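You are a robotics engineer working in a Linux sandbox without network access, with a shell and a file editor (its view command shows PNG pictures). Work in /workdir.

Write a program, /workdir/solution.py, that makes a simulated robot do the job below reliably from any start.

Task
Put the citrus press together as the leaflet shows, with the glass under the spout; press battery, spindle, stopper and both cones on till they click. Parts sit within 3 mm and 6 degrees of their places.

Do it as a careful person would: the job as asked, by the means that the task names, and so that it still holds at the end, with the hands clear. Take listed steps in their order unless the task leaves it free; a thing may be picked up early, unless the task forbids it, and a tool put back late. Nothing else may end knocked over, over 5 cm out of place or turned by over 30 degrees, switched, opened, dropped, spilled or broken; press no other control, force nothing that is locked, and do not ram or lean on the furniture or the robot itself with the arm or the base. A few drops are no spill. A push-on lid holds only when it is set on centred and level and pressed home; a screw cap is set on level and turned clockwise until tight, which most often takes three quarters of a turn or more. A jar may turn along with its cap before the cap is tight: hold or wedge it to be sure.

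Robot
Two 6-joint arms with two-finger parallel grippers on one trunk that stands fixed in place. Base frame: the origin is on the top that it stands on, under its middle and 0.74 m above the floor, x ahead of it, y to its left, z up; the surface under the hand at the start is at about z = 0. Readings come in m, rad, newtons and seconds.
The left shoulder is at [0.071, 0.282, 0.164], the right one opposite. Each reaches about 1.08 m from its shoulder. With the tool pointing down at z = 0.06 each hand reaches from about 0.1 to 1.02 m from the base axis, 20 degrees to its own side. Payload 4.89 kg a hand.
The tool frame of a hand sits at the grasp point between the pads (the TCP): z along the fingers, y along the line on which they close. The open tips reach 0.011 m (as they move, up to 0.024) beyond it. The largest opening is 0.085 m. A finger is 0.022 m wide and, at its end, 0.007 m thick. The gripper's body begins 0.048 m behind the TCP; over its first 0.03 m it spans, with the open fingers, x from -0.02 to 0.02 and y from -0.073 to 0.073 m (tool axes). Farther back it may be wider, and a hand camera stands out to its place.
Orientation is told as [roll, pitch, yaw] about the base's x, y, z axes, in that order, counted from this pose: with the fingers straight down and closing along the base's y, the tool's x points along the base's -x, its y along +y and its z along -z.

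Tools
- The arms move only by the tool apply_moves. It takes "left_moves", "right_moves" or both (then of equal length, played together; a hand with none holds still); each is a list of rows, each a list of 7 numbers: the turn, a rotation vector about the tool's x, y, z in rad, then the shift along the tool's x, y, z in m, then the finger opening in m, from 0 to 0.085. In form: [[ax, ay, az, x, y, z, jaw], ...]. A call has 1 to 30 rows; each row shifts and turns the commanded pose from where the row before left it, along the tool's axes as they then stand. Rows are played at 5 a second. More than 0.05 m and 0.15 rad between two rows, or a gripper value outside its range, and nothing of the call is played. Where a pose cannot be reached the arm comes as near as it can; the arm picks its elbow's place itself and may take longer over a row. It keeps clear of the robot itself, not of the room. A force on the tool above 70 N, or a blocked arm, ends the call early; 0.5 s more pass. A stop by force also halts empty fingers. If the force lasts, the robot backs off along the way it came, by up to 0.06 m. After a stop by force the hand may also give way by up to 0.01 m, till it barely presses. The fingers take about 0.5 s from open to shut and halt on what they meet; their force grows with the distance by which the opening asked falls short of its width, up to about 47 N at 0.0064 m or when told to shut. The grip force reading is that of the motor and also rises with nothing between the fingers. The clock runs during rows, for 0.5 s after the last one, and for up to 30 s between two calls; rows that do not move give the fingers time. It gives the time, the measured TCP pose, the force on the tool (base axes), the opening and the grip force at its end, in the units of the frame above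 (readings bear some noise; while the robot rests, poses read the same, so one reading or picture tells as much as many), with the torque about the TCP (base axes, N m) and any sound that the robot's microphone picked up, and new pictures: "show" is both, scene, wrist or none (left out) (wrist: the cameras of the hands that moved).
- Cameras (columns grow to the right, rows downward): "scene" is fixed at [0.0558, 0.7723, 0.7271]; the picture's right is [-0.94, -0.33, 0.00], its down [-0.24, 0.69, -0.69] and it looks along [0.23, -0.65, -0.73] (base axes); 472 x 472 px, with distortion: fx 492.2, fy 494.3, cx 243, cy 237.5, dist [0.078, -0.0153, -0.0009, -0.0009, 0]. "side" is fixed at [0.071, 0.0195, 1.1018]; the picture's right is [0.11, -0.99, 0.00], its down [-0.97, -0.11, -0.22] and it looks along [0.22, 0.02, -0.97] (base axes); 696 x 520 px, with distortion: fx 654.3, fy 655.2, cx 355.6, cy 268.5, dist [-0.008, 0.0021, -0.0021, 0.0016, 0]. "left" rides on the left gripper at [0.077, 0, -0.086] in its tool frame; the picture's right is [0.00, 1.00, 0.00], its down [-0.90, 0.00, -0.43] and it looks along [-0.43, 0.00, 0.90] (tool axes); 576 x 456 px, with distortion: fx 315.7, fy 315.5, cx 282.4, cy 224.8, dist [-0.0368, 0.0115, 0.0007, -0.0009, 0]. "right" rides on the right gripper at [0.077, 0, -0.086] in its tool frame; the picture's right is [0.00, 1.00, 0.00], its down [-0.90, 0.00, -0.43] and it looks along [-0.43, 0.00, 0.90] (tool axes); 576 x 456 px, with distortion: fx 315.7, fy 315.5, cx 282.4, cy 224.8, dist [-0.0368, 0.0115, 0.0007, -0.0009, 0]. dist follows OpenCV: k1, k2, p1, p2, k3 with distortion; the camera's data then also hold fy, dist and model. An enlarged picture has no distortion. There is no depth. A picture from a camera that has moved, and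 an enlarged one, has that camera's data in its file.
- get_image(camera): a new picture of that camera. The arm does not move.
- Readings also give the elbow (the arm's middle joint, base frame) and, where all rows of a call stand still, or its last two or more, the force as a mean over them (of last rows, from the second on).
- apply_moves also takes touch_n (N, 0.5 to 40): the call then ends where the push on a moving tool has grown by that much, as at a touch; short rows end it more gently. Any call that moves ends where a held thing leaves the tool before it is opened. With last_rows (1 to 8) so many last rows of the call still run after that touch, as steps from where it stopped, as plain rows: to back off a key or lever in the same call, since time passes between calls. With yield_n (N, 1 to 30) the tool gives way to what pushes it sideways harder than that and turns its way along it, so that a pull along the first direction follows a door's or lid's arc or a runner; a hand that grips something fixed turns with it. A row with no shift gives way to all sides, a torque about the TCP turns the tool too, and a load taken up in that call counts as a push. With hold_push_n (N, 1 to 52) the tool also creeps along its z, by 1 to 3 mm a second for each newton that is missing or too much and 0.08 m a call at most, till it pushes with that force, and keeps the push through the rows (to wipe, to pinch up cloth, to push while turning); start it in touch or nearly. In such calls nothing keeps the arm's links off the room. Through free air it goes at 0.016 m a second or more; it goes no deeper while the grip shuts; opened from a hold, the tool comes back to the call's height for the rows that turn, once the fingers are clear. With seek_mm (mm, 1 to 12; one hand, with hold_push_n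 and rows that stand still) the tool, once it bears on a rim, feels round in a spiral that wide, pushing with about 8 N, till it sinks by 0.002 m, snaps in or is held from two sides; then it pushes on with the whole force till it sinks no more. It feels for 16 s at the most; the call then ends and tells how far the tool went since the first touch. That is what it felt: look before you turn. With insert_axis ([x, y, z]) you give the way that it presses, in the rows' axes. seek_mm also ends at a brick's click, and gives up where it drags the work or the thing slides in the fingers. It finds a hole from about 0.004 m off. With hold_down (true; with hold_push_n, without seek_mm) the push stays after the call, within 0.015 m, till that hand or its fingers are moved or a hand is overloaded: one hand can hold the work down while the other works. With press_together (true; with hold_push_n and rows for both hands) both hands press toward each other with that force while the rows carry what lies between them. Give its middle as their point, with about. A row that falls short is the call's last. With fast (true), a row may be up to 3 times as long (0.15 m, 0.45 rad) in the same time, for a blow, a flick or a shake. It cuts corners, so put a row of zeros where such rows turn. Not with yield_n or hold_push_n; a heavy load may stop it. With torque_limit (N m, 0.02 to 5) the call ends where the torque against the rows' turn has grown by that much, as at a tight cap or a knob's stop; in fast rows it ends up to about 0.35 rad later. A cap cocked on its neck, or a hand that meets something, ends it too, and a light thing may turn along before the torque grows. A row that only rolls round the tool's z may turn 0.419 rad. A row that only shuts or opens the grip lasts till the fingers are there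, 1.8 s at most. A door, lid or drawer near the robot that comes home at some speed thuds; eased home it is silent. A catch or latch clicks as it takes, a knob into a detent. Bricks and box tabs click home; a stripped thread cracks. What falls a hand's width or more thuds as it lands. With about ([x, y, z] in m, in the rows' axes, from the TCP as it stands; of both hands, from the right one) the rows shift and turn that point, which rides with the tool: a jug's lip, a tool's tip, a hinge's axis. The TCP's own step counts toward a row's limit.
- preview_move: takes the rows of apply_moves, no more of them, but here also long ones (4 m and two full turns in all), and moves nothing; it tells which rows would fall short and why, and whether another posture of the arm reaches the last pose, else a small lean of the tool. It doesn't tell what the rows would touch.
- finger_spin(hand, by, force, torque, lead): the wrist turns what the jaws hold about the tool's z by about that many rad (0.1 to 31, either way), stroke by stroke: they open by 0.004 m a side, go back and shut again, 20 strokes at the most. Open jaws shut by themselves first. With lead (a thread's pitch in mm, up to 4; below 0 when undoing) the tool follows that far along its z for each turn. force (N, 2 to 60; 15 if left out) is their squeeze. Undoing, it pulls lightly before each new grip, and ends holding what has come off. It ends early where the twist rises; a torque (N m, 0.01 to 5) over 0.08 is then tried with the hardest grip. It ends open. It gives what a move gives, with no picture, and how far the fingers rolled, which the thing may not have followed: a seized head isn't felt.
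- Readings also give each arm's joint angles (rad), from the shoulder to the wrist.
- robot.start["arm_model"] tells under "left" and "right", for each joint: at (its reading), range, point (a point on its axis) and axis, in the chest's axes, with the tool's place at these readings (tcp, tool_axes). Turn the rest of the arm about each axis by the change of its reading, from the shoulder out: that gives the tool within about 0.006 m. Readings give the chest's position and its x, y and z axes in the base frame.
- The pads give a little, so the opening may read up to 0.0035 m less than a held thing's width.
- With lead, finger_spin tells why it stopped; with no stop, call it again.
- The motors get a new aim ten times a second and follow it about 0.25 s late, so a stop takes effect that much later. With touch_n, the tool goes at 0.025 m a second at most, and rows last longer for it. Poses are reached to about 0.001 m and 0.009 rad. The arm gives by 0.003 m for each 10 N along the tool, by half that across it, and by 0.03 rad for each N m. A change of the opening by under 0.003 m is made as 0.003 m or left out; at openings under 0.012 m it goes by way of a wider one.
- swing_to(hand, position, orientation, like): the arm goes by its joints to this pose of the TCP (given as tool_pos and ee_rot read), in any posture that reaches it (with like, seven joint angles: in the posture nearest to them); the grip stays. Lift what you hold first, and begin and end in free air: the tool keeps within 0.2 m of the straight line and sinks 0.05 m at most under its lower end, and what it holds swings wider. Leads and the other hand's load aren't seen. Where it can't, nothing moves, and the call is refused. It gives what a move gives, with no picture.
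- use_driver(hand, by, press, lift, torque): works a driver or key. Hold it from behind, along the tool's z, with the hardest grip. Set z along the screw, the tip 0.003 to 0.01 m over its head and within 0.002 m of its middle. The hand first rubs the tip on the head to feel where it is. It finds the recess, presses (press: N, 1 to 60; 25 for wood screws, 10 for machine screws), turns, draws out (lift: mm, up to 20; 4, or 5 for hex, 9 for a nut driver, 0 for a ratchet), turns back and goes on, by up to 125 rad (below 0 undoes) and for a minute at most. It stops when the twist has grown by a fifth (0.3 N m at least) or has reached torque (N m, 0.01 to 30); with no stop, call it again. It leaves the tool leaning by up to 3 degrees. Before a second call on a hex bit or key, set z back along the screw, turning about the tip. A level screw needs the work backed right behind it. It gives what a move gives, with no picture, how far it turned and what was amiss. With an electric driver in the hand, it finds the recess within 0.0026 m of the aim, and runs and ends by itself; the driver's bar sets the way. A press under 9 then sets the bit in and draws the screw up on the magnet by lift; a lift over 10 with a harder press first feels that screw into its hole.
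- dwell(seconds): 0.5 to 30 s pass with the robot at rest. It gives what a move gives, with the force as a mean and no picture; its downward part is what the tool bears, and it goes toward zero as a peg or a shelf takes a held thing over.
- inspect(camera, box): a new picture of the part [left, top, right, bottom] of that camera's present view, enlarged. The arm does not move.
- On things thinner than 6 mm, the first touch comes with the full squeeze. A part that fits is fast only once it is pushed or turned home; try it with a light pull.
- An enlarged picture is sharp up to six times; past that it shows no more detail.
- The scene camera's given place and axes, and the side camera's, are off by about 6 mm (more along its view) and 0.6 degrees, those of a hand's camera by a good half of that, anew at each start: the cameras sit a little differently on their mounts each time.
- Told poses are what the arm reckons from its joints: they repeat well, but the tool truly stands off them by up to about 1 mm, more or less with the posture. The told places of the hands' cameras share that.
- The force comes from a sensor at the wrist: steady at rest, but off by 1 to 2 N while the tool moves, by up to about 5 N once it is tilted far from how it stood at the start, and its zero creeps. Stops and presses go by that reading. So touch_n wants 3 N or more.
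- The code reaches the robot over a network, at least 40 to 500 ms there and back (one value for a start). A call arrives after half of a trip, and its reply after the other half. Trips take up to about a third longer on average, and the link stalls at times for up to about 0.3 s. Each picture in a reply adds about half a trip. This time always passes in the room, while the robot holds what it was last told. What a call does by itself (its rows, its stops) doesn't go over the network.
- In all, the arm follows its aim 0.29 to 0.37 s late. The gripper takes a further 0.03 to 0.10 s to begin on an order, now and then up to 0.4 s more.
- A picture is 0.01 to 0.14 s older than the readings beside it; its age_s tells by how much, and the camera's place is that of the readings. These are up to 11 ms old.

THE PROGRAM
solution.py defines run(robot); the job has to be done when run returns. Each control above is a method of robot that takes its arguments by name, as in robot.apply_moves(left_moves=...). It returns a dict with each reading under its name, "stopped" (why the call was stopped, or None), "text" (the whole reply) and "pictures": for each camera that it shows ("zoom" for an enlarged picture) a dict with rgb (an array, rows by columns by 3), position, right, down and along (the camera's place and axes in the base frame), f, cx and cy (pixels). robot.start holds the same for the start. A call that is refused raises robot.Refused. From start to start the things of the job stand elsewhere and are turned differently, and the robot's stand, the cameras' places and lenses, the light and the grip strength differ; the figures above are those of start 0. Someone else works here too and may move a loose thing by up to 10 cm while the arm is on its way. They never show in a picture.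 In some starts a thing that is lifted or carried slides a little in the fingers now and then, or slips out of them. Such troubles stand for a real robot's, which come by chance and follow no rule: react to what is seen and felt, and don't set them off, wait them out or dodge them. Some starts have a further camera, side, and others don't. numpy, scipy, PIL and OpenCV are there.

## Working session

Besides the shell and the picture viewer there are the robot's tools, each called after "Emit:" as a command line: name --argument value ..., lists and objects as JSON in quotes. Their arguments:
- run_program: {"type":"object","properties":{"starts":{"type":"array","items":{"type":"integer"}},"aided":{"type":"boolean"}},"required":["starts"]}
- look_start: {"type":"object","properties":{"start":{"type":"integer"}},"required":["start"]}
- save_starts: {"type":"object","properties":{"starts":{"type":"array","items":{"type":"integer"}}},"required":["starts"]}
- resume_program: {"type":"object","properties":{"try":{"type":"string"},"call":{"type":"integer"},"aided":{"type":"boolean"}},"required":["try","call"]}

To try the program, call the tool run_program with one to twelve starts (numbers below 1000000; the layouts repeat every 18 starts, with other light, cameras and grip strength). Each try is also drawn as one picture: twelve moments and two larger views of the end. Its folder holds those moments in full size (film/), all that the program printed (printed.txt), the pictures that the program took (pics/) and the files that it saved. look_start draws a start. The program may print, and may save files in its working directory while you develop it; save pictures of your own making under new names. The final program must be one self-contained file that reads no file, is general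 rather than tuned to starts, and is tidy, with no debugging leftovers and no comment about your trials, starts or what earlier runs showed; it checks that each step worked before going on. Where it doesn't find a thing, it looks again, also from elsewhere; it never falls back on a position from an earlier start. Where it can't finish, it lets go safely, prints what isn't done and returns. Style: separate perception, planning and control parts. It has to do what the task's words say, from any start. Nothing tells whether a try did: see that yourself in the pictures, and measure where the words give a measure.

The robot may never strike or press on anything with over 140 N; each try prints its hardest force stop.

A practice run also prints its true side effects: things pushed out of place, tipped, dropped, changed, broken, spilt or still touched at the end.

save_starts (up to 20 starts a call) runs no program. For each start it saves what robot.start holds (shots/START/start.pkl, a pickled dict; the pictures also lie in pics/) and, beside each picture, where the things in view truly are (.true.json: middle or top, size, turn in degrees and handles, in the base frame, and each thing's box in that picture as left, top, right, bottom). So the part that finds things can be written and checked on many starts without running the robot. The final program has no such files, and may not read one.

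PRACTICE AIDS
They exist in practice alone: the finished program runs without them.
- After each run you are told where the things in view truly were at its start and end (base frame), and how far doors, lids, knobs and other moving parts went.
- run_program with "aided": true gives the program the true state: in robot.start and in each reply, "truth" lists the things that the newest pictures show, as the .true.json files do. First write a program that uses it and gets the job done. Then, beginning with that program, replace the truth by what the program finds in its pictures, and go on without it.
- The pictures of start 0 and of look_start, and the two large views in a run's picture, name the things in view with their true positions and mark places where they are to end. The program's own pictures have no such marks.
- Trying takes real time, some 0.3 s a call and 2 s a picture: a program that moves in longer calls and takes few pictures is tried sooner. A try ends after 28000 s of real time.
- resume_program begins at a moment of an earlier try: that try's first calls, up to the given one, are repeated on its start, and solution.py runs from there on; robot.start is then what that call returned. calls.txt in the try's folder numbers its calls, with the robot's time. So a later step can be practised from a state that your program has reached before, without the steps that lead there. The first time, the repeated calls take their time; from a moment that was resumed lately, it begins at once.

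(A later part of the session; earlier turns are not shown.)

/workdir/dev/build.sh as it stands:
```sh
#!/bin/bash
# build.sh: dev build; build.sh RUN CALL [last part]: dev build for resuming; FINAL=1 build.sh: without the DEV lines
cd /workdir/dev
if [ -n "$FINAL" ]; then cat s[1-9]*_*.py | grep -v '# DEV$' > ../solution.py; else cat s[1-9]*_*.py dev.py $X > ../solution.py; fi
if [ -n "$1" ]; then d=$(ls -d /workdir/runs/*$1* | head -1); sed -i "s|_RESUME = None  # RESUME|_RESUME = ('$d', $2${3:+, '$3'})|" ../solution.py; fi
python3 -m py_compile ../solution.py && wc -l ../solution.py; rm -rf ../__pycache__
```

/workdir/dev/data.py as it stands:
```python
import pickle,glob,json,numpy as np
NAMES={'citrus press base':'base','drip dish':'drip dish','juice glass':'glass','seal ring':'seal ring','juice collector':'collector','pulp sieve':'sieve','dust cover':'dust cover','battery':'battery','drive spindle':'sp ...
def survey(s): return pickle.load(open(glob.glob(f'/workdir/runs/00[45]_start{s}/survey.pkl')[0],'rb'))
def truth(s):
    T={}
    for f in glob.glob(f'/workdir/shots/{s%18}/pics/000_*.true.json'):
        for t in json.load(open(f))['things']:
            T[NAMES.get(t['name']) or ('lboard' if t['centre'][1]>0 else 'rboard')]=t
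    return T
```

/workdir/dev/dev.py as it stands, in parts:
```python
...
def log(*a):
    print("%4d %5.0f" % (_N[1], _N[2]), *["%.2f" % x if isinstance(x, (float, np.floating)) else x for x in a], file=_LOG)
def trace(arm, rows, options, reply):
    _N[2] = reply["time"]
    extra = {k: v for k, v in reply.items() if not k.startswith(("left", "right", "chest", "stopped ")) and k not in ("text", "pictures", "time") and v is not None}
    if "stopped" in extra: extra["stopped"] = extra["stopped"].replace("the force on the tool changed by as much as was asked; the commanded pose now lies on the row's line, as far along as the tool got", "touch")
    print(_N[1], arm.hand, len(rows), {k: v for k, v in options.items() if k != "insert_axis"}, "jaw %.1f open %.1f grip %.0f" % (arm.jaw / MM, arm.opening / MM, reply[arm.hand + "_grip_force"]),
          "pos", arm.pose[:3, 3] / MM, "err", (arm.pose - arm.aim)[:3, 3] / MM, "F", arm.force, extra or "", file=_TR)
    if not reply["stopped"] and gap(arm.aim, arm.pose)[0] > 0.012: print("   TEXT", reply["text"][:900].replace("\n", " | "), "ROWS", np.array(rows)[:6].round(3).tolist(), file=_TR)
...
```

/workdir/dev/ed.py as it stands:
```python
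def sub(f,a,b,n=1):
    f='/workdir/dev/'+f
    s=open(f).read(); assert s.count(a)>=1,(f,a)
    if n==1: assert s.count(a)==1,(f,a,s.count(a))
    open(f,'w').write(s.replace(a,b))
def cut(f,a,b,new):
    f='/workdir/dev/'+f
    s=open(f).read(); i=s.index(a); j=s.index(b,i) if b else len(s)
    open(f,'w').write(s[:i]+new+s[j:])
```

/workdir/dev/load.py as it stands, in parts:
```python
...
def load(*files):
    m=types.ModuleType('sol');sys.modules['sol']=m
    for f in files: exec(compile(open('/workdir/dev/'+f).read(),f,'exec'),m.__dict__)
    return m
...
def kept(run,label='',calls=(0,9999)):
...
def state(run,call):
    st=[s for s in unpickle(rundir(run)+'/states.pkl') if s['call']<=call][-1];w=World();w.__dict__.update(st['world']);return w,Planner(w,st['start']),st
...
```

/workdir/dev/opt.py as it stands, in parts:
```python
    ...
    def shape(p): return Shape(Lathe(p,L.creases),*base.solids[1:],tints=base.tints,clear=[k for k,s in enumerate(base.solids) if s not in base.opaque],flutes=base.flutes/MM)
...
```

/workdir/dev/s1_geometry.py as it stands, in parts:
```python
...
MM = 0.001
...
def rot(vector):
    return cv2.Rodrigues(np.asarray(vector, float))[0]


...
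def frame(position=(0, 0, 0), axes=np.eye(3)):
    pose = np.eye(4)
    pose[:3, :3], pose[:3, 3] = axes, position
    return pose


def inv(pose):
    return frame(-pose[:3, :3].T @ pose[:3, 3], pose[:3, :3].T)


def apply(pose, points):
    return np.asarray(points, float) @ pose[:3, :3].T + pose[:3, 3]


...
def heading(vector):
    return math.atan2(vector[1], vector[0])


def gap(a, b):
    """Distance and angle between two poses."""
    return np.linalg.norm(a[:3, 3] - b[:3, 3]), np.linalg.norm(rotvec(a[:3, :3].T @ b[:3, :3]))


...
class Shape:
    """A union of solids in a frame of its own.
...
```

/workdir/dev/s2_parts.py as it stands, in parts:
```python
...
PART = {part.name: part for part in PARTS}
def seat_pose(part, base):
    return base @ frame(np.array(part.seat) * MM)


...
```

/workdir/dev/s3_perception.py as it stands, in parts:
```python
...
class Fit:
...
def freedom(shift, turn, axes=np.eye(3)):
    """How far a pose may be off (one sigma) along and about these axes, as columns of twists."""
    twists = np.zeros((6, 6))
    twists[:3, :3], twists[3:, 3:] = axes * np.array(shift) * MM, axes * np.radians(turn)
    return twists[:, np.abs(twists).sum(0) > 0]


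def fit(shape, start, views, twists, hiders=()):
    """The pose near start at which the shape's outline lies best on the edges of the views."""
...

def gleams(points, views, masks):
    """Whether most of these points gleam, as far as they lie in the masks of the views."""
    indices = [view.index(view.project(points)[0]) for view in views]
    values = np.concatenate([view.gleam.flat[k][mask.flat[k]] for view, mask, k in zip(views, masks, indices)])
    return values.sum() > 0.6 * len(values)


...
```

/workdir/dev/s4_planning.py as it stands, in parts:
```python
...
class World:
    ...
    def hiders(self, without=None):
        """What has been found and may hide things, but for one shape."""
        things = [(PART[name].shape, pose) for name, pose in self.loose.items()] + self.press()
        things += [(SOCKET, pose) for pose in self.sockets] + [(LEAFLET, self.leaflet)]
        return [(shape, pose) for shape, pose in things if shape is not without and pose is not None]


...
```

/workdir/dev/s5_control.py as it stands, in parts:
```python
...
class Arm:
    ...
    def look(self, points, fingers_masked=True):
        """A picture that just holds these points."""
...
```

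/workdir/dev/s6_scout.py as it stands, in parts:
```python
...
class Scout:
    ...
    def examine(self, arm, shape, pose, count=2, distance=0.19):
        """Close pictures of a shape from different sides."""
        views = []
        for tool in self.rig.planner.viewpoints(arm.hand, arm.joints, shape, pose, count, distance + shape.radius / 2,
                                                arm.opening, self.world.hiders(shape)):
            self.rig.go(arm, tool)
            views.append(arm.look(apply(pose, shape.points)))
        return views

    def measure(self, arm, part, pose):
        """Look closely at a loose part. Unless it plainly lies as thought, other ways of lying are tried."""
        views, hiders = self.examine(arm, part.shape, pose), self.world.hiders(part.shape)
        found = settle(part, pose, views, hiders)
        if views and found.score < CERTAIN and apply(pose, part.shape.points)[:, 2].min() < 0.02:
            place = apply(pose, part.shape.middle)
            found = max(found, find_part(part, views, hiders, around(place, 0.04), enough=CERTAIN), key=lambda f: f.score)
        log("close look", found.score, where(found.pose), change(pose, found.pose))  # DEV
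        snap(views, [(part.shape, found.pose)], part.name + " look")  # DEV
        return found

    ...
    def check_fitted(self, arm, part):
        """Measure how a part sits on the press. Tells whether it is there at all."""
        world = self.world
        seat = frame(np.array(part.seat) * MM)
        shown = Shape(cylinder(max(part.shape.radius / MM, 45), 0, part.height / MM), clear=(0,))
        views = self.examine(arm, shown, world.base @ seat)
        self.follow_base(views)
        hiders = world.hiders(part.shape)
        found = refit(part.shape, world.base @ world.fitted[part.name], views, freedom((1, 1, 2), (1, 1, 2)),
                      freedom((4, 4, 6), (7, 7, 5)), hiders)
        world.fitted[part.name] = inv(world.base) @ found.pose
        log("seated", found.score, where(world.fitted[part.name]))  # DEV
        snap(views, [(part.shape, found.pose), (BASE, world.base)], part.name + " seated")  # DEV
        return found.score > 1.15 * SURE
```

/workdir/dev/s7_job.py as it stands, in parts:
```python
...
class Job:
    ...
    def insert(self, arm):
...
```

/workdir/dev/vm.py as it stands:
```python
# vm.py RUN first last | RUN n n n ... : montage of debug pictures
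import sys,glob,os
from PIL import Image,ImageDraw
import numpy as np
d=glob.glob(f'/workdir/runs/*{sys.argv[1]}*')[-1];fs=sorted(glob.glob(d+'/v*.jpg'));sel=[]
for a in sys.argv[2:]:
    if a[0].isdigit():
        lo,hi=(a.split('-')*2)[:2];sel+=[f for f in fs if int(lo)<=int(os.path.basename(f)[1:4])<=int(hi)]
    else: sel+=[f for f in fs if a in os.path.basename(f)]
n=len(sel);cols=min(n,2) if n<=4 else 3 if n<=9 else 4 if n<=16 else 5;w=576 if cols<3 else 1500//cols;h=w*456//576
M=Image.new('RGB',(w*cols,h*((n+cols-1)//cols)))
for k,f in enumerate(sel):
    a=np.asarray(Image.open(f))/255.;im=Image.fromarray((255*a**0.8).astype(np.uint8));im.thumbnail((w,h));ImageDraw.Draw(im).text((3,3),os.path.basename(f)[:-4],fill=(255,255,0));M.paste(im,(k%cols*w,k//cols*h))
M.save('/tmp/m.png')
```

View /tmp/m.png

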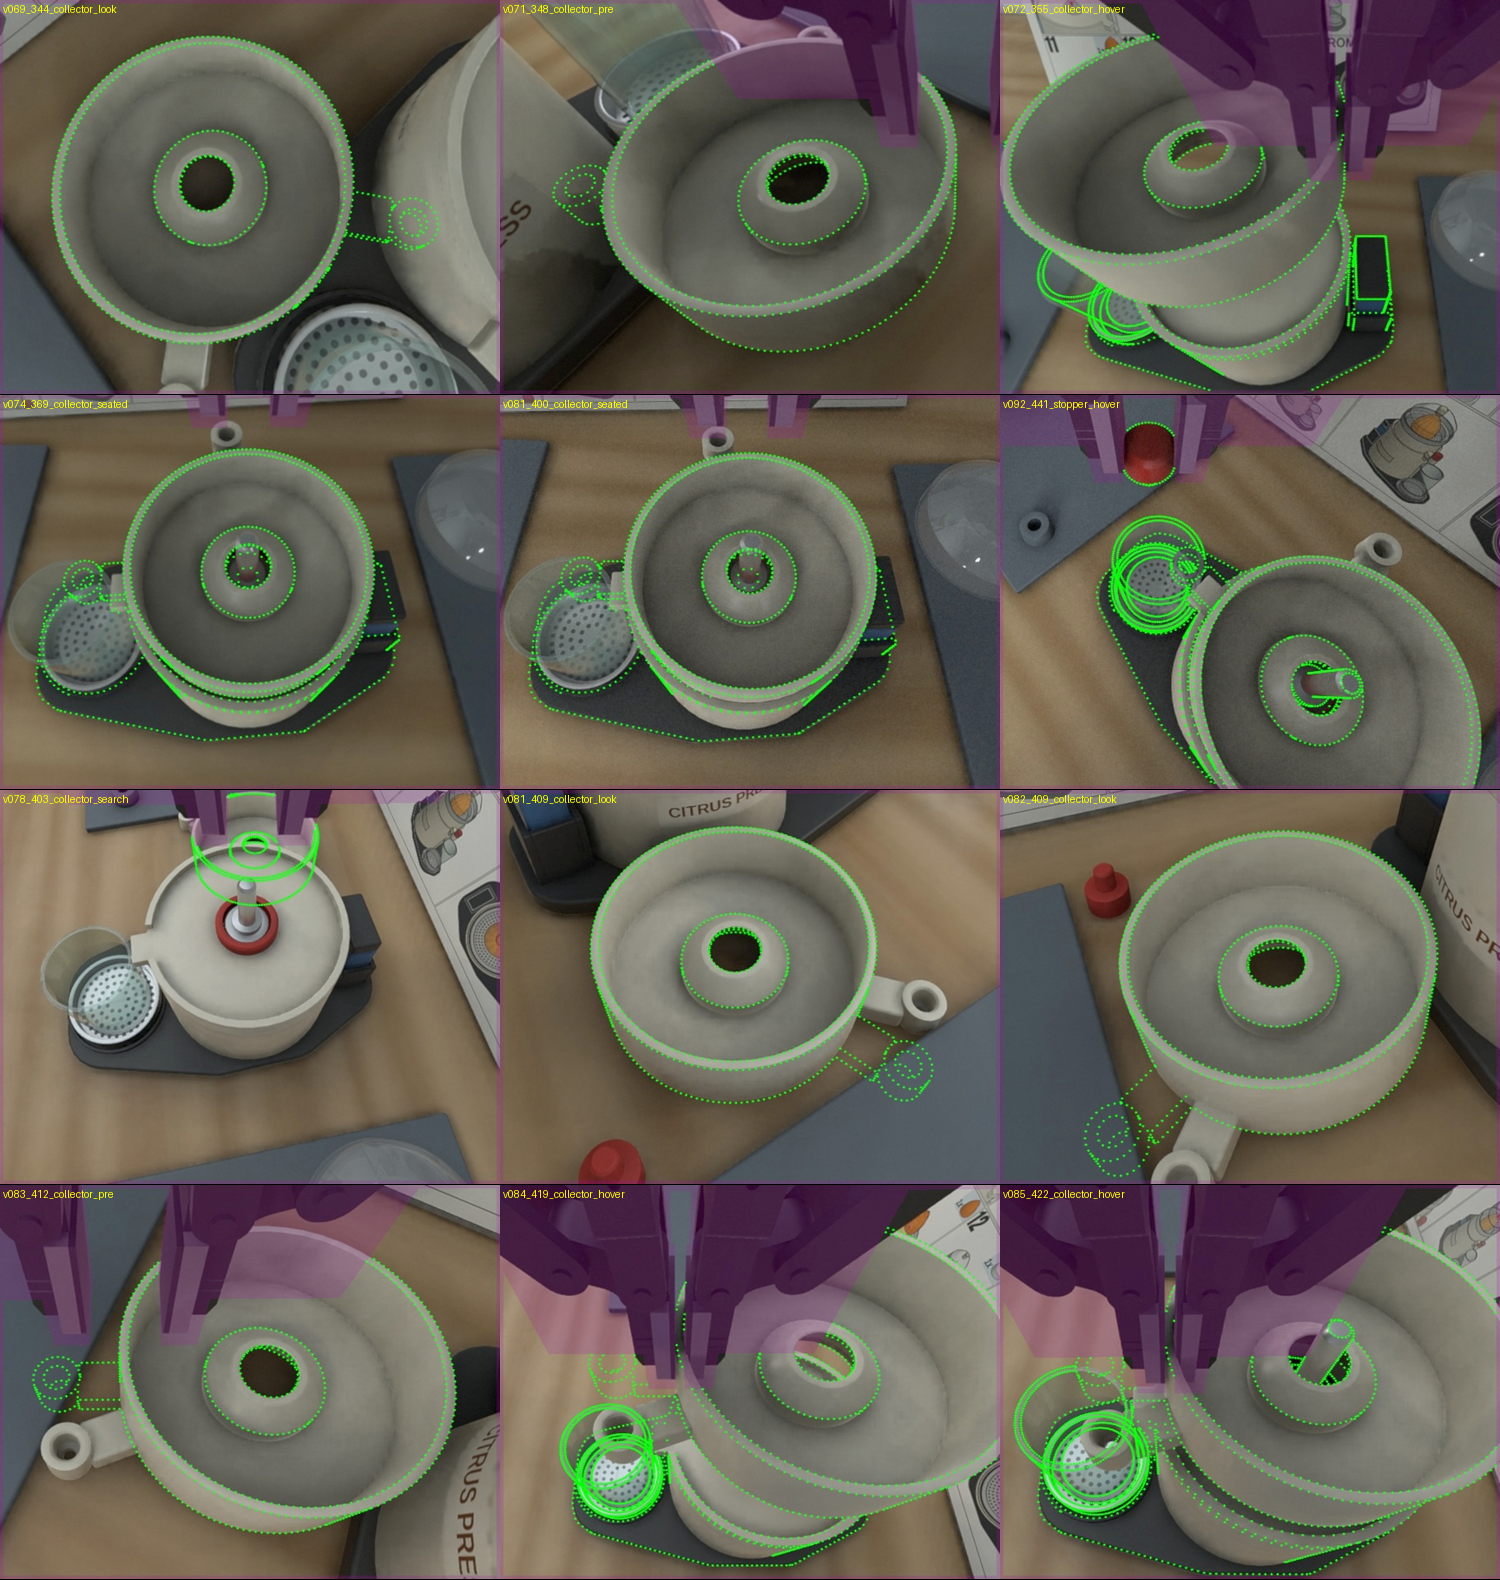

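```bash
cd /workdir/runs && grep -c -E "don't get to|met something" 0*/log.txt | grep -v ":0"; for d in 024_start5* 026_start6* 028_start6*; do grep "touch_n" $d/trace.txt | grep "stopped" | sed -E "s/.*'touch_n': ([0-9.]+)\}.*err \[ *([-0-9.]+) +([-0-9.]+) +([-0-9.]+) *\].*row ([0-9]+).*/\1 \4 \5/" | awk -v d=$d '$1<7 && $2>11 {printf "%s(%s,%s,r%s) ", d, $1,$2,$3}'; done; echo; cd ../dev; sed -i 's/if a\[0\].isdigit():/if a.replace("-","").isdigit():/' vm.py; ./r vm.py 028_start69 611_small 622_small; sed -n '1,3p' ../runs/028_start69/calls.txt | cut -c1-200; grep -E "^ *(611|612|613)[^0-9]" ../runs/028_start69/calls.txt | cut -c1-300
```

```text
014_start42/log.txt:3
024_start55/log.txt:1
024_start58/log.txt:1
028_start66/log.txt:3
028_start69/log.txt:2
024_start54(6,35.74,r4) 024_start54(6,14.81,r4) 024_start55(6,36.02,r4) 024_start55(6,16.46,r16) 024_start56(6,37.06,r3) 024_start56(6,28.41,r5) 024_start57(6,16.63,r10) 024_start58(6,35.97,r3) 024_start58(6,13.27,r3) 024_start58(6,13.44,r3) 024_start58(6,18.27,r3) 024_start58(6,13.18,r5) 024_start59(6,36.34,r4) 026_start60(6,23.87,r8) 026_start61(6,36.06,r3) 026_start62(6,36.36,r4) 026_start62(6,15.72,r9) 026_start63(6,35.84,r4) 026_start64(6,36.62,r4) 026_start65(6,17.04,r10) 028_start66(6,35.91,r4) 028_start66(6.0,35.72,r4) 028_start66(6.0,27.4,r6) 028_start66(6.0,40.26,r3) 028_start66(6,18.33,r11) 028_start67(6,36.28,r3) 028_start68(6,35.34,r4) 028_start68(6,13.83,r3) 028_start68(6,13.82,r3) 028_start68(6,14.24,r3) 028_start68(6,14.2,r3) 028_start69(6,36.45,r3) 028_start69(6,12.25,r5) 028_start69(6,11.28,r4) 028_start69(6.0,43.86,r3) 028_start69(6.0,42.05,r3) 028_start69(6,11.59,r6) 028_start69(6,12.05,r5) 028_start69(6,11.84,r6) 028_start69(6,12.17,r5) 028_start69(6,12.,r5) 
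1 1.4 s apply_moves
2 2.9 s apply_moves
3 5.3 s apply_moves
611 1339.3 s inspect
612 1340.7 s apply_moves
613 1341.7 s apply_moves
```

View /tmp/m.png

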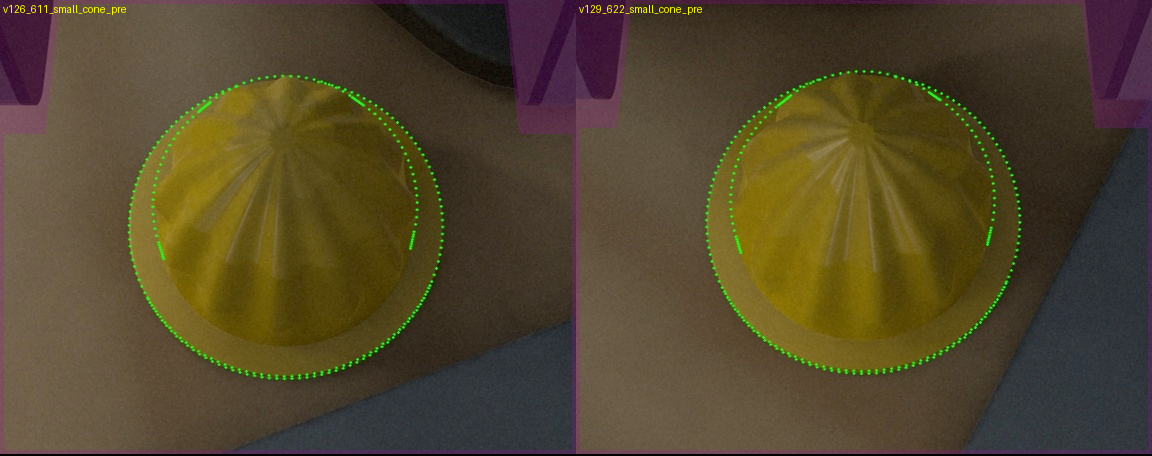

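```bash
cd /workdir/dev && cat > /tmp/e3.py <<'E'
import sys; sys.path.insert(0,'/workdir/dev')
from ed import *
sub('s3_perception.py','''def gleams(points''','''def turned_to_spout(part, found, views, hiders):
    """The fit of a round part with a spout, turned about its axis to where the views show that."""
    bowl, spout = Shape(part.shape.solids[0]), Shape(*part.shape.solids[1:])
    starts = [found.pose @ frame(axes=rot(angle * Z)) for angle in np.radians(range(0, 360, 8))]
    fits = [fit(spout, start, views, freedom((0.7, 4, 0.7), (0, 0, 2), start[:3, :3]), [*hiders, (bowl, found.pose)])
            for start in starts]
    merits = [f.score * f.count / (f.count + 60) for f in fits]
    log("spout", merits[0], max(merits), 8 * np.argmax(merits), max(merits[4:-3]))  # DEV
    if max(merits) < 1.2 * merits[0]:
        return found
    angle = heading(apply(inv(found.pose) @ fits[np.argmax(merits)].pose, spout.middle))
    return fit(part.shape, found.pose @ frame(axes=rot(angle * Z)), views, freedom((1, 1, 1), (1, 1, 1)), hiders)


def gleams(points''')
sub('s6_scout.py','''        views, hiders = self.examine(arm, part.shape, pose), self.world.hiders(part.shape)
''','''        views, hiders = self.examine(arm, part.room, pose), self.world.hiders(part.shape)
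''')
sub('s6_scout.py','''        log("close look"''','''        if part.symmetry == 1:
            found = turned_to_spout(part, found, views, hiders)
        log("close look"''')
sub('s6_scout.py','''                      freedom((4, 4, 6), (7, 7, 5)), hiders)
''','''                      freedom((4, 4, 6), (7, 7, 5)), hiders)
        if part.symmetry == 1:
            found = turned_to_spout(part, found, views, hiders)
''')
E
python3 /tmp/e3.py; sed -n '/^def kept/,/^def /p' load.py; grep -n "def log" load.py; cat > /tmp/sp.py <<'E'
import sys; sys.path.insert(0,'/workdir/dev')
import load; from load import *
import glob
p=PART['collector'];L=[]
turned_to_spout.__globals__['log']=lambda *a:L.append(a)
for d in sorted(glob.glob('/workdir/runs/02[468]_start*')):
    run=d.split('/')[-1];o=[]
    for k in kept(run):
        if k['label'] in('collector look','collector seated'):
            w,pl,st=state(run,k['call']);pose=k['things'][0][1];t0=time.time()
            f=turned_to_spout(p,Fit(pose,0),k['views'],w.hiders(p.shape))
            o.append('%s %.2f/%.2f@%d/%.2f%s'%(k['label'][10],*L[-1][1:],'' if f.pose is pose else ' TURN %.0f'%np.degrees(gap(pose,f.pose)[1])))
    print(run,' | '.join(o),'%.1fs'%(time.time()-t0),flush=True)
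E
./r /tmp/sp.py
```

```text
def kept(run,label='',calls=(0,9999)):
    K=[k for k in unpickle(rundir(run)+'/kept.pkl') if label in k['label'] and calls[0]<=k['call']<=calls[1]]
    for k in K:
        V=[]
        for d in k['views']:
            m=Mount();m.pose=d['mount']
            V.append(View(dict(rgb=cv2.imdecode(d['png'],1),f=d['f'],cx=d['c'][0],cy=d['c'][1]),m,d['tool'],[]));V[-1].open_area=cv2.imdecode(d['open'],0)
        k['views']=V
    return K
def state(run,call):
024_start54 l 0.52/0.52@0/0.05 | s 0.44/0.44@0/0.14 1.7s
024_start55 l 0.55/0.55@0/0.04 | s 0.44/0.44@0/0.15 1.7s
024_start56 l 0.54/0.54@0/0.05 | s 0.47/0.47@0/0.13 1.6s
024_start57 l 0.51/0.51@0/0.05 | s 0.46/0.46@0/0.09 1.4s
024_start58 l 0.54/0.54@0/0.04 | s 0.44/0.44@0/0.09 1.5s
024_start59  1.6s
026_start60 l 0.53/0.53@0/0.06 | s 0.47/0.47@0/0.11 1.8s
026_start61 l 0.54/0.54@0/0.05 | s 0.52/0.52@0/0.08 2.0s
026_start62 l 0.61/0.61@0/0.06 | s 0.44/0.44@0/0.11 1.7s
026_start63 l 0.56/0.56@0/0.05 | s 0.52/0.52@0/0.11 1.7s
026_start64 l 0.54/0.54@0/0.04 | s 0.46/0.46@0/0.08 1.8s
026_start65  2.2s
028_start66 l 0.53/0.53@0/0.05 | l 0.58/0.58@0/0.07 | s 0.42/0.42@0/0.11 1.7s
028_start67 l 0.52/0.52@0/0.04 | l 0.09/0.12@96/0.12 TURN 90 | l 0.10/0.14@352/0.12 TURN 10 1.4s
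028_start68 l 0.55/0.55@0/0.07 | l 0.05/0.56@16/0.09 TURN 20 | l 0.06/0.59@24/0.06 TURN 20 1.1s
028_start69 l 0.54/0.54@0/0.08 | l 0.01/0.52@272/0.52 TURN 86 | s 0.10/0.46@272/0.46 TURN 85 | l 0.08/0.45@280/0.45 TURN 83 | s 0.12/0.46@280/0.46 TURN 78 2.0s
```

```bash
cd /workdir/dev && cat > /tmp/e4.py <<'E'
import sys; sys.path.insert(0,'/workdir/dev')
from ed import *
sub('s6_scout.py','self.examine(arm, part.room, pose)','self.examine(arm, part.shape, pose)')
sub('s6_scout.py','''        """Close pictures of a shape from different sides."""
        views = []
''','''        """Close pictures of a shape from different sides, which hold it however it is turned about its axis."""
        views, points = [], np.concatenate([shape.points @ rot(k * np.pi / 2 * Z) for k in range(4)])
''')
sub('s6_scout.py','views.append(arm.look(apply(pose, shape.points)))','views.append(arm.look(apply(pose, points)))')
sub('dev.py','k not in ("text", "pictures", "time")','k not in ("text", "pictures", "time", "truth")')
E
python3 /tmp/e4.py; ./build.sh
```

```text
2329 ../solution.py
```

Emit:
run_program --starts '[70,71,72,73,75,77]'

```text
start 70: the program ran to its end; ended at 716 s after 382 calls; force stops 0; side effects: none; picture: runs/029_start70/film.png
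truly, at the start (base frame, m): citrus press base middle [0.321, -0.064, 0.053], turned 173.0 degrees; drip dish middle [0.239, -0.425, 0.015], turned -35.0 degrees; juice glass middle [0.455, -0.463, 0.044], turned -7.0 degrees; seal ring middle [0.251, 0.312, 0.013], turned 11.0 degrees; juice collector middle [0.379, 0.151, 0.025], turned -178.0 degrees; pulp sieve middle [0.43, 0.291, 0.022], turned -178.0 degrees; dust cover middle [0.404, -0.281, 0.039], turned -92.0 degrees; battery middle [0.343, -0.452, 0.018], turned -125.0 degrees; drive spindle middle [0.35, 0.07, 0.016], turned 146.0 degrees; spout stopper middle [0.236, 0.13, 0.02], turned -117.0 degrees; small cone middle [0.299, -0.237, 0.027], turned 133.0 degrees; large cone middle [0.364, -0.381, 0.032], turned -92.0 degrees; citrus press leaflet middle [0.593, -0.117, 0.133], turned -90.0 degrees; citrus press parts board middle [0.339, -0.365, 0.004], turned -92.0 degrees
truly, at the end (base frame, m): citrus press base middle [0.321, -0.064, 0.053], turned 173.0 degrees; drip dish middle [0.244, -0.054, 0.019], turned 98.0 degrees; juice glass middle [0.244, -0.054, 0.051], turned 41.0 degrees; seal ring middle [0.343, -0.067, 0.105], turned -22.0 degrees; juice collector middle [0.326, -0.064, 0.117], turned 173.0 degrees; pulp sieve middle [0.342, -0.067, 0.134], turned 127.0 degrees; dust cover middle [0.343, -0.067, 0.168], turned -56.0 degrees; battery middle [0.418, -0.076, 0.047], turned -8.0 degrees; drive spindle middle [0.342, -0.067, 0.119], turned -61.0 degrees; spout stopper middle [0.263, -0.056, 0.115], turned -162.0 degrees; small cone middle [0.342, -0.067, 0.145], turned 161.0 degrees; large cone middle [0.342, -0.067, 0.153], turned -40.0 degrees
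The press is put together.

start 71: the program ran to its end; ended at 825 s after 401 calls; force stops 0; side effects: none; picture: runs/029_start71/film.png
truly, at the start (base frame, m): citrus press base middle [0.318, 0.02, 0.053], turned -86.0 degrees; drip dish middle [0.211, -0.311, 0.015], turned 3.0 degrees; juice glass middle [0.423, -0.373, 0.044], turned -143.0 degrees; seal ring middle [0.258, 0.262, 0.013], turned -90.0 degrees; juice collector middle [0.382, 0.252, 0.025], turned 180.0 degrees; pulp sieve middle [0.399, 0.41, 0.022], turned -86.0 degrees; dust cover middle [0.39, -0.189, 0.039], turned -89.0 degrees; battery middle [0.346, -0.384, 0.018], turned -116.0 degrees; drive spindle middle [0.295, 0.354, 0.016], turned -99.0 degrees; spout stopper middle [0.452, 0.153, 0.012], turned -38.0 degrees; small cone middle [0.233, -0.169, 0.027], turned -116.0 degrees; large cone middle [0.355, -0.291, 0.032], turned -89.0 degrees; citrus press leaflet middle [0.603, 0.048, 0.133], turned -88.0 degrees; citrus press parts board middle [0.34, 0.307, 0.011], turned -90.0 degrees; citrus press parts board middle [0.33, -0.277, 0.004], turned -89.0 degrees
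truly, at the end (base frame, m): citrus press base middle [0.318, 0.02, 0.053], turned -86.0 degrees; drip dish middle [0.324, -0.058, 0.019], turned -113.0 degrees; juice glass middle [0.324, -0.059, 0.051], turned -67.0 degrees; seal ring middle [0.317, 0.04, 0.105], turned -110.0 degrees; juice collector middle [0.318, 0.024, 0.117], turned -86.0 degrees; pulp sieve middle [0.317, 0.041, 0.134], turned -141.0 degrees; dust cover middle [0.316, 0.041, 0.168], turned -59.0 degrees; battery middle [0.311, 0.117, 0.047], turned 94.0 degrees; drive spindle middle [0.317, 0.041, 0.119], turned -35.0 degrees; spout stopper middle [0.323, -0.039, 0.115], turned -71.0 degrees; small cone middle [0.317, 0.041, 0.145], turned -90.0 degrees; large cone middle [0.317, 0.041, 0.153], turned -44.0 degrees
The press is put together.

start 72: the program ran to its end; ended at 983 s after 487 calls; force stops 0; side effects: none; picture: runs/029_start72/film.png
truly, at the start (base frame, m): citrus press base middle [0.329, 0.014, 0.053], turned -7.0 degrees; drip dish middle [0.242, -0.261, 0.015], turned 147.0 degrees; juice glass middle [0.441, -0.305, 0.044], turned -12.0 degrees; seal ring middle [0.215, 0.329, 0.011], turned 4.0 degrees; juice collector middle [0.385, 0.251, 0.025], turned 179.0 degrees; pulp sieve middle [0.361, 0.415, 0.022], turned -14.0 degrees; dust cover middle [0.393, -0.17, 0.039], turned -87.0 degrees; battery middle [0.243, -0.358, 0.018], turned 102.0 degrees; drive spindle middle [0.403, 0.171, 0.016], turned 16.0 degrees; spout stopper middle [0.231, 0.207, 0.02], turned -63.0 degrees; small cone middle [0.214, -0.151, 0.027], turned 98.0 degrees; large cone middle [0.352, -0.333, 0.032], turned -99.0 degrees; citrus press leaflet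 middle [0.609, 0.02, 0.133], turned -93.0 degrees; citrus press parts board middle [0.345, 0.307, 0.011], turned -91.0 degrees; citrus press parts board middle [0.336, -0.259, 0.004], turned -87.0 degrees
truly, at the end (base frame, m): citrus press base middle [0.329, 0.014, 0.053], turned -7.0 degrees; drip dish middle [0.408, 0.005, 0.019], turned 135.0 degrees; juice glass middle [0.407, 0.005, 0.051], turned 7.0 degrees; seal ring middle [0.307, 0.017, 0.105], turned -154.0 degrees; juice collector middle [0.323, 0.014, 0.117], turned -7.0 degrees; pulp sieve middle [0.307, 0.015, 0.134], turned -81.0 degrees; dust cover middle [0.308, 0.016, 0.168], turned -67.0 degrees; battery middle [0.233, 0.026, 0.047], turned 173.0 degrees; drive spindle middle [0.308, 0.017, 0.119], turned -175.0 degrees; spout stopper middle [0.386, 0.007, 0.115], turned -75.0 degrees; small cone middle [0.308, 0.017, 0.145], turned 111.0 degrees; large cone middle [0.308, 0.017, 0.153], turned -47.0 degrees
spindle: stopped in row 3 (left hand): the held thing left the tool; the commanded pose is now the 
seal ring: stopped in row 16 (left hand): the held thing left the tool; the commanded pose is now the
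dust cover: stopped in row 3 (right hand): the held thing left the tool; the commanded pose is now the
The press is put together.

start 73: the program ran to its end; ended at 921 s after 432 calls; force stops 0; side effects: none; picture: runs/029_start73/film.png
truly, at the start (base frame, m): citrus press base middle [0.325, 0.033, 0.053], turned -167.0 degrees; drip dish middle [0.293, -0.297, 0.015], turned 75.0 degrees; juice glass middle [0.422, -0.375, 0.044], turned -23.0 degrees; seal ring middle [0.252, 0.217, 0.013], turned 5.0 degrees; juice collector middle [0.375, 0.241, 0.025], turned -101.0 degrees; pulp sieve middle [0.352, 0.405, 0.022], turned -87.0 degrees; dust cover middle [0.405, -0.173, 0.039], turned -92.0 degrees; battery middle [0.197, -0.347, 0.016], turned 178.0 degrees; drive spindle middle [0.227, 0.363, 0.016], turned -124.0 degrees; spout stopper middle [0.244, 0.169, 0.02], turned 50.0 degrees; small cone middle [0.239, -0.189, 0.027], turned 168.0 degrees; large cone middle [0.438, -0.274, 0.032], turned -98.0 degrees; citrus press leaflet middle [0.611, 0.083, 0.133], turned -85.0 degrees; citrus press parts board middle [0.338, 0.302, 0.011], turned -88.0 degrees; citrus press parts board middle [0.34, -0.257, 0.004], turned -92.0 degrees
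truly, at the end (base frame, m): citrus press base middle [0.325, 0.033, 0.053], turned -167.0 degrees; drip dish middle [0.248, 0.015, 0.019], turned -51.0 degrees; juice glass middle [0.248, 0.015, 0.051], turned 39.0 degrees; seal ring middle [0.345, 0.037, 0.105], turned -46.0 degrees; juice collector middle [0.33, 0.034, 0.117], turned -171.0 degrees; pulp sieve middle [0.345, 0.037, 0.134], turned -147.0 degrees; dust cover middle [0.345, 0.037, 0.168], turned -73.0 degrees; battery middle [0.42, 0.054, 0.047], turned 13.0 degrees; drive spindle middle [0.346, 0.037, 0.119], turned 42.0 degrees; spout stopper middle [0.268, 0.024, 0.115], turned 46.0 degrees; small cone middle [0.346, 0.037, 0.145], turned -175.0 degrees; large cone middle [0.346, 0.037, 0.153], turned -63.0 degrees
drip dish: stopped in row 23 (right hand): the held thing left the tool; the commanded pose is now th
drip dish: stopped in row 5 (right hand): the held thing left the tool; the commanded pose is now the
The press is put together.

start 75: the program ran to its end; ended at 1088 s after 468 calls; force stops 0; side effects: none; picture: runs/029_start75/film.png
truly, at the start (base frame, m): citrus press base middle [0.317, -0.087, 0.053], turned -86.0 degrees; drip dish middle [0.245, -0.425, 0.015], turned -81.0 degrees; juice glass middle [0.447, -0.443, 0.044], turned -91.0 degrees; seal ring middle [0.277, 0.317, 0.013], turned 17.0 degrees; juice collector middle [0.382, 0.152, 0.025], turned 180.0 degrees; pulp sieve middle [0.408, 0.32, 0.022], turned 101.0 degrees; dust cover middle [0.402, -0.291, 0.039], turned -90.0 degrees; battery middle [0.227, -0.296, 0.018], turned 173.0 degrees; drive spindle middle [0.279, 0.235, 0.016], turned -99.0 degrees; spout stopper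 middle [0.269, 0.157, 0.02], turned 164.0 degrees; small cone middle [0.301, -0.261, 0.027], turned -63.0 degrees; large cone middle [0.365, -0.392, 0.032], turned -90.0 degrees; citrus press leaflet middle [0.623, -0.082, 0.133], turned -88.0 degrees; citrus press parts board middle [0.34, 0.207, 0.011], turned -90.0 degrees; citrus press parts board middle [0.34, -0.377, 0.004], turned -90.0 degrees
truly, at the end (base frame, m): citrus press base middle [0.317, -0.087, 0.053], turned -86.0 degrees; drip dish middle [0.324, -0.166, 0.019], turned -177.0 degrees; juice glass middle [0.324, -0.166, 0.051], turned -1.0 degrees; seal ring middle [0.316, -0.066, 0.105], turned -25.0 degrees; juice collector middle [0.317, -0.082, 0.117], turned -86.0 degrees; pulp sieve middle [0.316, -0.066, 0.134], turned 46.0 degrees; dust cover middle [0.316, -0.067, 0.168], turned -50.0 degrees; battery middle [0.31, 0.01, 0.048], turned 95.0 degrees; drive spindle middle [0.316, -0.066, 0.119], turned -14.0 degrees; spout stopper middle [0.321, -0.145, 0.115], turned 64.0 degrees; small cone middle [0.316, -0.066, 0.145], turned -42.0 degrees; large cone middle [0.316, -0.066, 0.153], turned -94.0 degrees
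drip dish: stopped in row 5 (left hand): the held thing left the tool; the commanded pose is now the 
large cone: stopped in row 1 (right hand): the held thing left the tool; the commanded pose is now the
The press is put together.

start 77: the program ran to its end; ended at 759 s after 409 calls; force stops 0; side effects: none; picture: runs/029_start77/film.png
truly, at the start (base frame, m): citrus press base middle [0.273, -0.115, 0.053], turned 165.0 degrees; drip dish middle [0.242, -0.454, 0.015], turned 23.0 degrees; juice glass middle [0.452, -0.537, 0.044], turned -123.0 degrees; seal ring middle [0.447, -0.015, 0.005], turned -26.0 degrees; juice collector middle [0.381, 0.102, 0.025], turned -180.0 degrees; pulp sieve middle [0.408, 0.256, 0.022], turned -5.0 degrees; dust cover middle [0.402, -0.36, 0.039], turned 119.0 degrees; battery middle [0.252, -0.536, 0.018], turned -165.0 degrees; drive spindle middle [0.211, 0.255, 0.014], turned -171.0 degrees; spout stopper middle [0.207, 0.025, 0.012], turned -140.0 degrees; small cone middle [0.219, -0.316, 0.027], turned -33.0 degrees; large cone middle [0.344, -0.486, 0.032], turned 180.0 degrees; citrus press leaflet middle [0.606, -0.173, 0.133], turned -85.0 degrees; citrus press parts board middle [0.34, 0.157, 0.011], turned -90.0 degrees
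truly, at the end (base frame, m): citrus press base middle [0.273, -0.115, 0.053], turned 165.0 degrees; drip dish middle [0.197, -0.094, 0.019], turned -120.0 degrees; juice glass middle [0.196, -0.093, 0.051], turned -84.0 degrees; seal ring middle [0.293, -0.12, 0.105], turned -77.0 degrees; juice collector middle [0.277, -0.115, 0.117], turned 164.0 degrees; pulp sieve middle [0.293, -0.12, 0.134], turned -55.0 degrees; dust cover middle [0.293, -0.121, 0.168], turned 157.0 degrees; battery middle [0.367, -0.14, 0.047], turned -15.0 degrees; drive spindle middle [0.293, -0.12, 0.119], turned 10.0 degrees; spout stopper middle [0.215, -0.098, 0.115], turned 177.0 degrees; small cone middle [0.293, -0.12, 0.145], turned 80.0 degrees; large cone middle [0.293, -0.12, 0.153], turned -109.0 degrees
seal ring: it isn't where it was
The press is put together.
```

```bash
cd /workdir/runs && sed -n '/===== collector/,/===== small/p' 029_start73/log.txt | grep -v "@" | grep -vE "base|pre-grasp|plan" | cut -c1-120; for d in 026_start6[0-4] 029_start7*; do echo $d $(sed -n '/===== collector/,/===== stopper/p' $d/log.txt | grep seated | cut -c18-70) "|" $(sed -n '/===== stopper/,/===== sieve/p' $d/log.txt | grep -E "touch at|seek at|straighten" | sed -E 's/force.*//' | cut -c11-); done
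```

```text
 265   596 ===== collector
 271   606 spout 0.54 0.54 0 0.04
 271   606 close look 0.83 [378.2 257.2   8.4] tilt 0.0 yaw -101.2 d[ 0.1 -0.1  0. ] r[ 0.   0.  -0.1]
 281   628 in hand 0.74 152 d[-0.8 -0.5  0.3] r[ 0.  -0.   0.8]
 284   633 in hand 0.74 153 d[ 0.1 -0.1 -0.1] r[0.  0.1 0.1]
 286   637 touch at [-0.77  0.01 -0.17] force [-0.2 -0.4  1. ]
 295   653 spout 0.48 0.48 0 0.12
 295   653 seated 0.84 [  0.3  -0.  100.2] tilt 0.1 yaw 0.6
 295   653 ===== stopper
 301   666 close look 0.91 [244.  169.4   8.5] tilt 0.0 yaw -0.0 d[-0.  -0.5  0.4] r[-0.  0. -0.]
 311   684 in hand 0.79 47 d[ 0.1 -0.   0.7] r[-0.1 -0.4 -0. ]
 311   684 collector 0.74 95 d[ 0.   0.  -0.1] r[-0.  -0.   0.1]
 314   688 in hand 0.86 50 d[0.  0.  0.1] r[-0.   0.3  0. ]
 314   688 collector 0.73 129 d[-0.   0.1 -0.2] r[ 0.  -0.   0.1]
 316   692 touch at [-0.37 -0.34  0.73] force [ 0.2 -0.8  1.2]
 317   694 straighten [ 0.52  1.23 -0.  ] to [-0.92 -0.03  0.63]
 318   696 press 15 at [-0.27  0.26 -0.77] force [ 0.4 -0.6  1. ] True
 320   699 ===== sieve
 326   708 close look 0.80 [351.8 405.4   8.1] tilt 0.0 yaw 0.0 d[0.2 0.1 0.7] r[ 0. -0.  0.]
 336   729 in hand 0.74 236 d[-0.4 -0.8  1.1] r[ 0.8 -0.1 -0. ]
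 336   729 collector 0.69 78 d[-0.2  0.3  0.1] r[-0.   0.   0.7]
 339   733 in hand 0.74 235 d[-0.   0.   0.2] r[ 0.1 -0.  -0. ]
 339   733 collector 0.69 120 d[-0.2  0.4  0.1] r[0.  0.  0.2]
 341   738 touch at [ 0.38 -0.34 -0.3 ] force [ 0.2  0.  -1.2]
 349   751 seated 0.70 [  0.3  -0.2 119.5] tilt 0.1 yaw 0.0
 349   751 ===== small cone
026_start60 0.80 [ -0.4 -0.3 100.1] tilt 0.1 yaw -0.2 | touch at [-0.19 -0.85 0.77]
026_start61 0.77 [ -0.2 -0.2 100.8] tilt 0.2 yaw 0.4 | touch at [ 0.84 -0.79 1.36] straighten [-1.2 2.03 -0. ] to [-0.1 0.27 1.36]
026_start62 0.80 [ -0.1 0.6 100.5] tilt 0.1 yaw 0.2 | touch at [-0.7 -0.01 1.81] straighten [-1.12 0.16 -0. ] to [0.62 0.84 1.81]
026_start63 0.82 [ -0.1 -0.1 100.2] tilt 0.2 yaw -0.3 | touch at [ 0.03 -0.08 1.13] straighten [ 0.2 -1.55 -0. ] to [-0.5 0.85 1.23]
026_start64 0.77 [ -0.1 -0.5 100. ] tilt 0.2 yaw 0.2 | touch at [0.12 0.06 0.65]
029_start70 0.82 [ -0.8 -0.9 100.3] tilt 0.1 yaw -0.6 | touch at [-0.02 0.31 0.8 ] straighten [-0.84 -1.94 -0. ] to [0.04 0.24 1. ]
029_start71 0.76 [ 0.1 0.2 100.2] tilt 0.3 yaw 0.4 | touch at [ 0.84 -0.01 0.66] straighten [-1.68 0.52 -0. ] to [ 0.18 -0.22 0.86]
029_start72 0.66 [ 0.1 -0.3 99.9] tilt 0.2 yaw -0.2 | touch at [ 0.7 -0.31 0.58] straighten [-1.18 0.88 -0. ] to [0.28 0.02 0.48]
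029_start73 0.84 [ 0.3 -0. 100.2] tilt 0.1 yaw 0.6 | touch at [-0.37 -0.34 0.73] straighten [ 0.52 1.23 -0. ] to [-0.92 -0.03 0.63]
029_start75 0.76 [ -0.4 -0.1 100.4] tilt 0.1 yaw -0.2 | touch at [-0.1 0.28 0.78]
029_start77 0.83 [ 0.3 -0. 100. ] tilt 0.2 yaw 0.1 | touch at [-0.35 0.04 0.42]
```

```bash
cd /workdir/dev && cat > /tmp/sp2.py <<'E'
import sys; sys.path.insert(0,'/workdir/dev')
from load import *
import glob
p=PART['collector'];S=PART['stopper'].shape
for d in sorted(glob.glob('/workdir/runs/02[469]_start*')):
    run=d.split('/')[-1];o=[]
    for k in kept(run,'seated'):
        w,pl,st=state(run,k['call'])
        if 'stopper' in w.fitted:
            base=k['things'][1][1];f=fit(S,seat_pose(PART['stopper'],base),k['views'],freedom((4,4,1),(0,0,0)),[h for h in w.hiders(S) if h[0] is not PART['glass'].shape])
            o.append('%s %.2f n%d %s'%(k['label'][:5],f.score,f.count,((inv(base)@f.pose)[:2,3]/MM-[80,0]).round(1)))
    print(run,' | '.join(o),flush=True)
E
./r /tmp/sp2.py; sed -n '/^31[5-9] \|^32[0-1] /p' ../runs/029_start73/trace.txt | cut -c1-200
```

```text
024_start54 sieve 0.92 n119 [ 0.7 -2.9] | small 0.93 n61 [-0.4 -2.8] | large 0.91 n61 [-0.8 -3.1] | dust  0.89 n75 [-1.3 -2.6]
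024_start55 sieve 0.93 n92 [0.4 0.1] | large 0.92 n33 [-2.   0.6] | dust  0.78 n136 [0.4 0.8]
024_start56 sieve 0.90 n111 [ 1.1 -2.9] | large 0.92 n106 [ 0.3 -2.2] | dust  0.67 n82 [ 0.3 -1.9]
024_start57 
024_start58 sieve 0.61 n87 [ 0.1 -2.3] | sieve 0.88 n79 [-0.8  1.3] | dust  0.77 n158 [ 0.4 -0.1]
024_start59 
026_start60 sieve 0.89 n86 [-0.4 -0.4] | dust  0.84 n158 [-0.4 -0.3]
026_start61 sieve 0.91 n84 [ 0.3 -2. ] | large 0.76 n38 [ 0.8 -1.4] | dust  0.72 n158 [-0.2 -1.2]
026_start62 sieve 0.94 n91 [0.8 1.1] | dust  0.85 n84 [0.7 1.2]
026_start63 sieve 0.92 n126 [-0.1  1.6] | dust  0.91 n117 [-0.4  1.8]
026_start64 sieve 0.82 n80 [-0.7 -0.3] | dust  0.85 n123 [-0.8  0.2]
026_start65 
029_start70 sieve 0.90 n92 [ 0.1 -1. ] | dust  0.61 n81 [-0.4 -0.6]
029_start71 sieve 0.89 n92 [0.8 0.2] | large 0.90 n147 [0.6 0.1] | dust  0.67 n80 [ 0.5 -0.1]
029_start72 sieve 0.81 n120 [-0.6 -0.2] | dust  0.72 n140 [-1.2  0.2]
029_start73 sieve 0.86 n109 [-0.9 -3.9] | dust  0.79 n100 [-1.1 -3.6]
029_start75 sieve 0.91 n94 [ 0.  -0.5] | large 0.85 n120 [-0.7  0.2] | dust  0.76 n158 [-0.7  0.1]
029_start77 sieve 0.92 n132 [ 0.6 -0.3] | large 0.87 n158 [0.5 0.3] | dust  0.86 n158 [ 0.7 -0.5]
315 left 2 {'touch_n': 6.0} jaw 10.0 open 19.6 grip 34 pos [267.1  19.  153.1] err [-0.27 -0.24 -0.07] F [ 0.1 -0.6 -0.7] 
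316 left 7 {'touch_n': 6} jaw 10.0 open 19.6 grip 34 pos [267.   18.9 141.9] err [-0.37 -0.34  8.73] F [ 0.2 -0.8  1.2] {'stopped': 'stopped in row 6 (left hand): touch'}
317 left 2 {'touch_n': 4} jaw 10.0 open 19.6 grip 35 pos [266.6  20.1 141.8] err [-0.92 -0.03 -0.6 ] F [ 0.1 -0.7 -0.2] 
318 left 6 {'touch_n': 15} jaw 10.0 open 19.6 grip 35 pos [267.1  19.5 140.4] err [-0.42 -0.63  9.88] F [ 0.4 -0.6  1. ] {'stopped': 'stopped in row 6 (left hand): touch', 'heard': 'snap'}
319 left 2 {} jaw 28.0 open 28.3 grip 0 pos [267.   20.6 140.4] err [-0.1  1.1  0. ] F [ 0.  -0.4 -0.9] 
320 left 4 {} jaw 28.0 open 28.3 grip 0 pos [267.1  20.4 185.4] err [-0.36  0.69  0.  ] F [ 0.6 -0.5 -0.4] 
321 left 9 {} jaw 85.0 open 85.1 grip 0 pos [360.6 355.4 143.3] err [0.13 0.1  1.55] F [0.4 1.1 1.7] 
```

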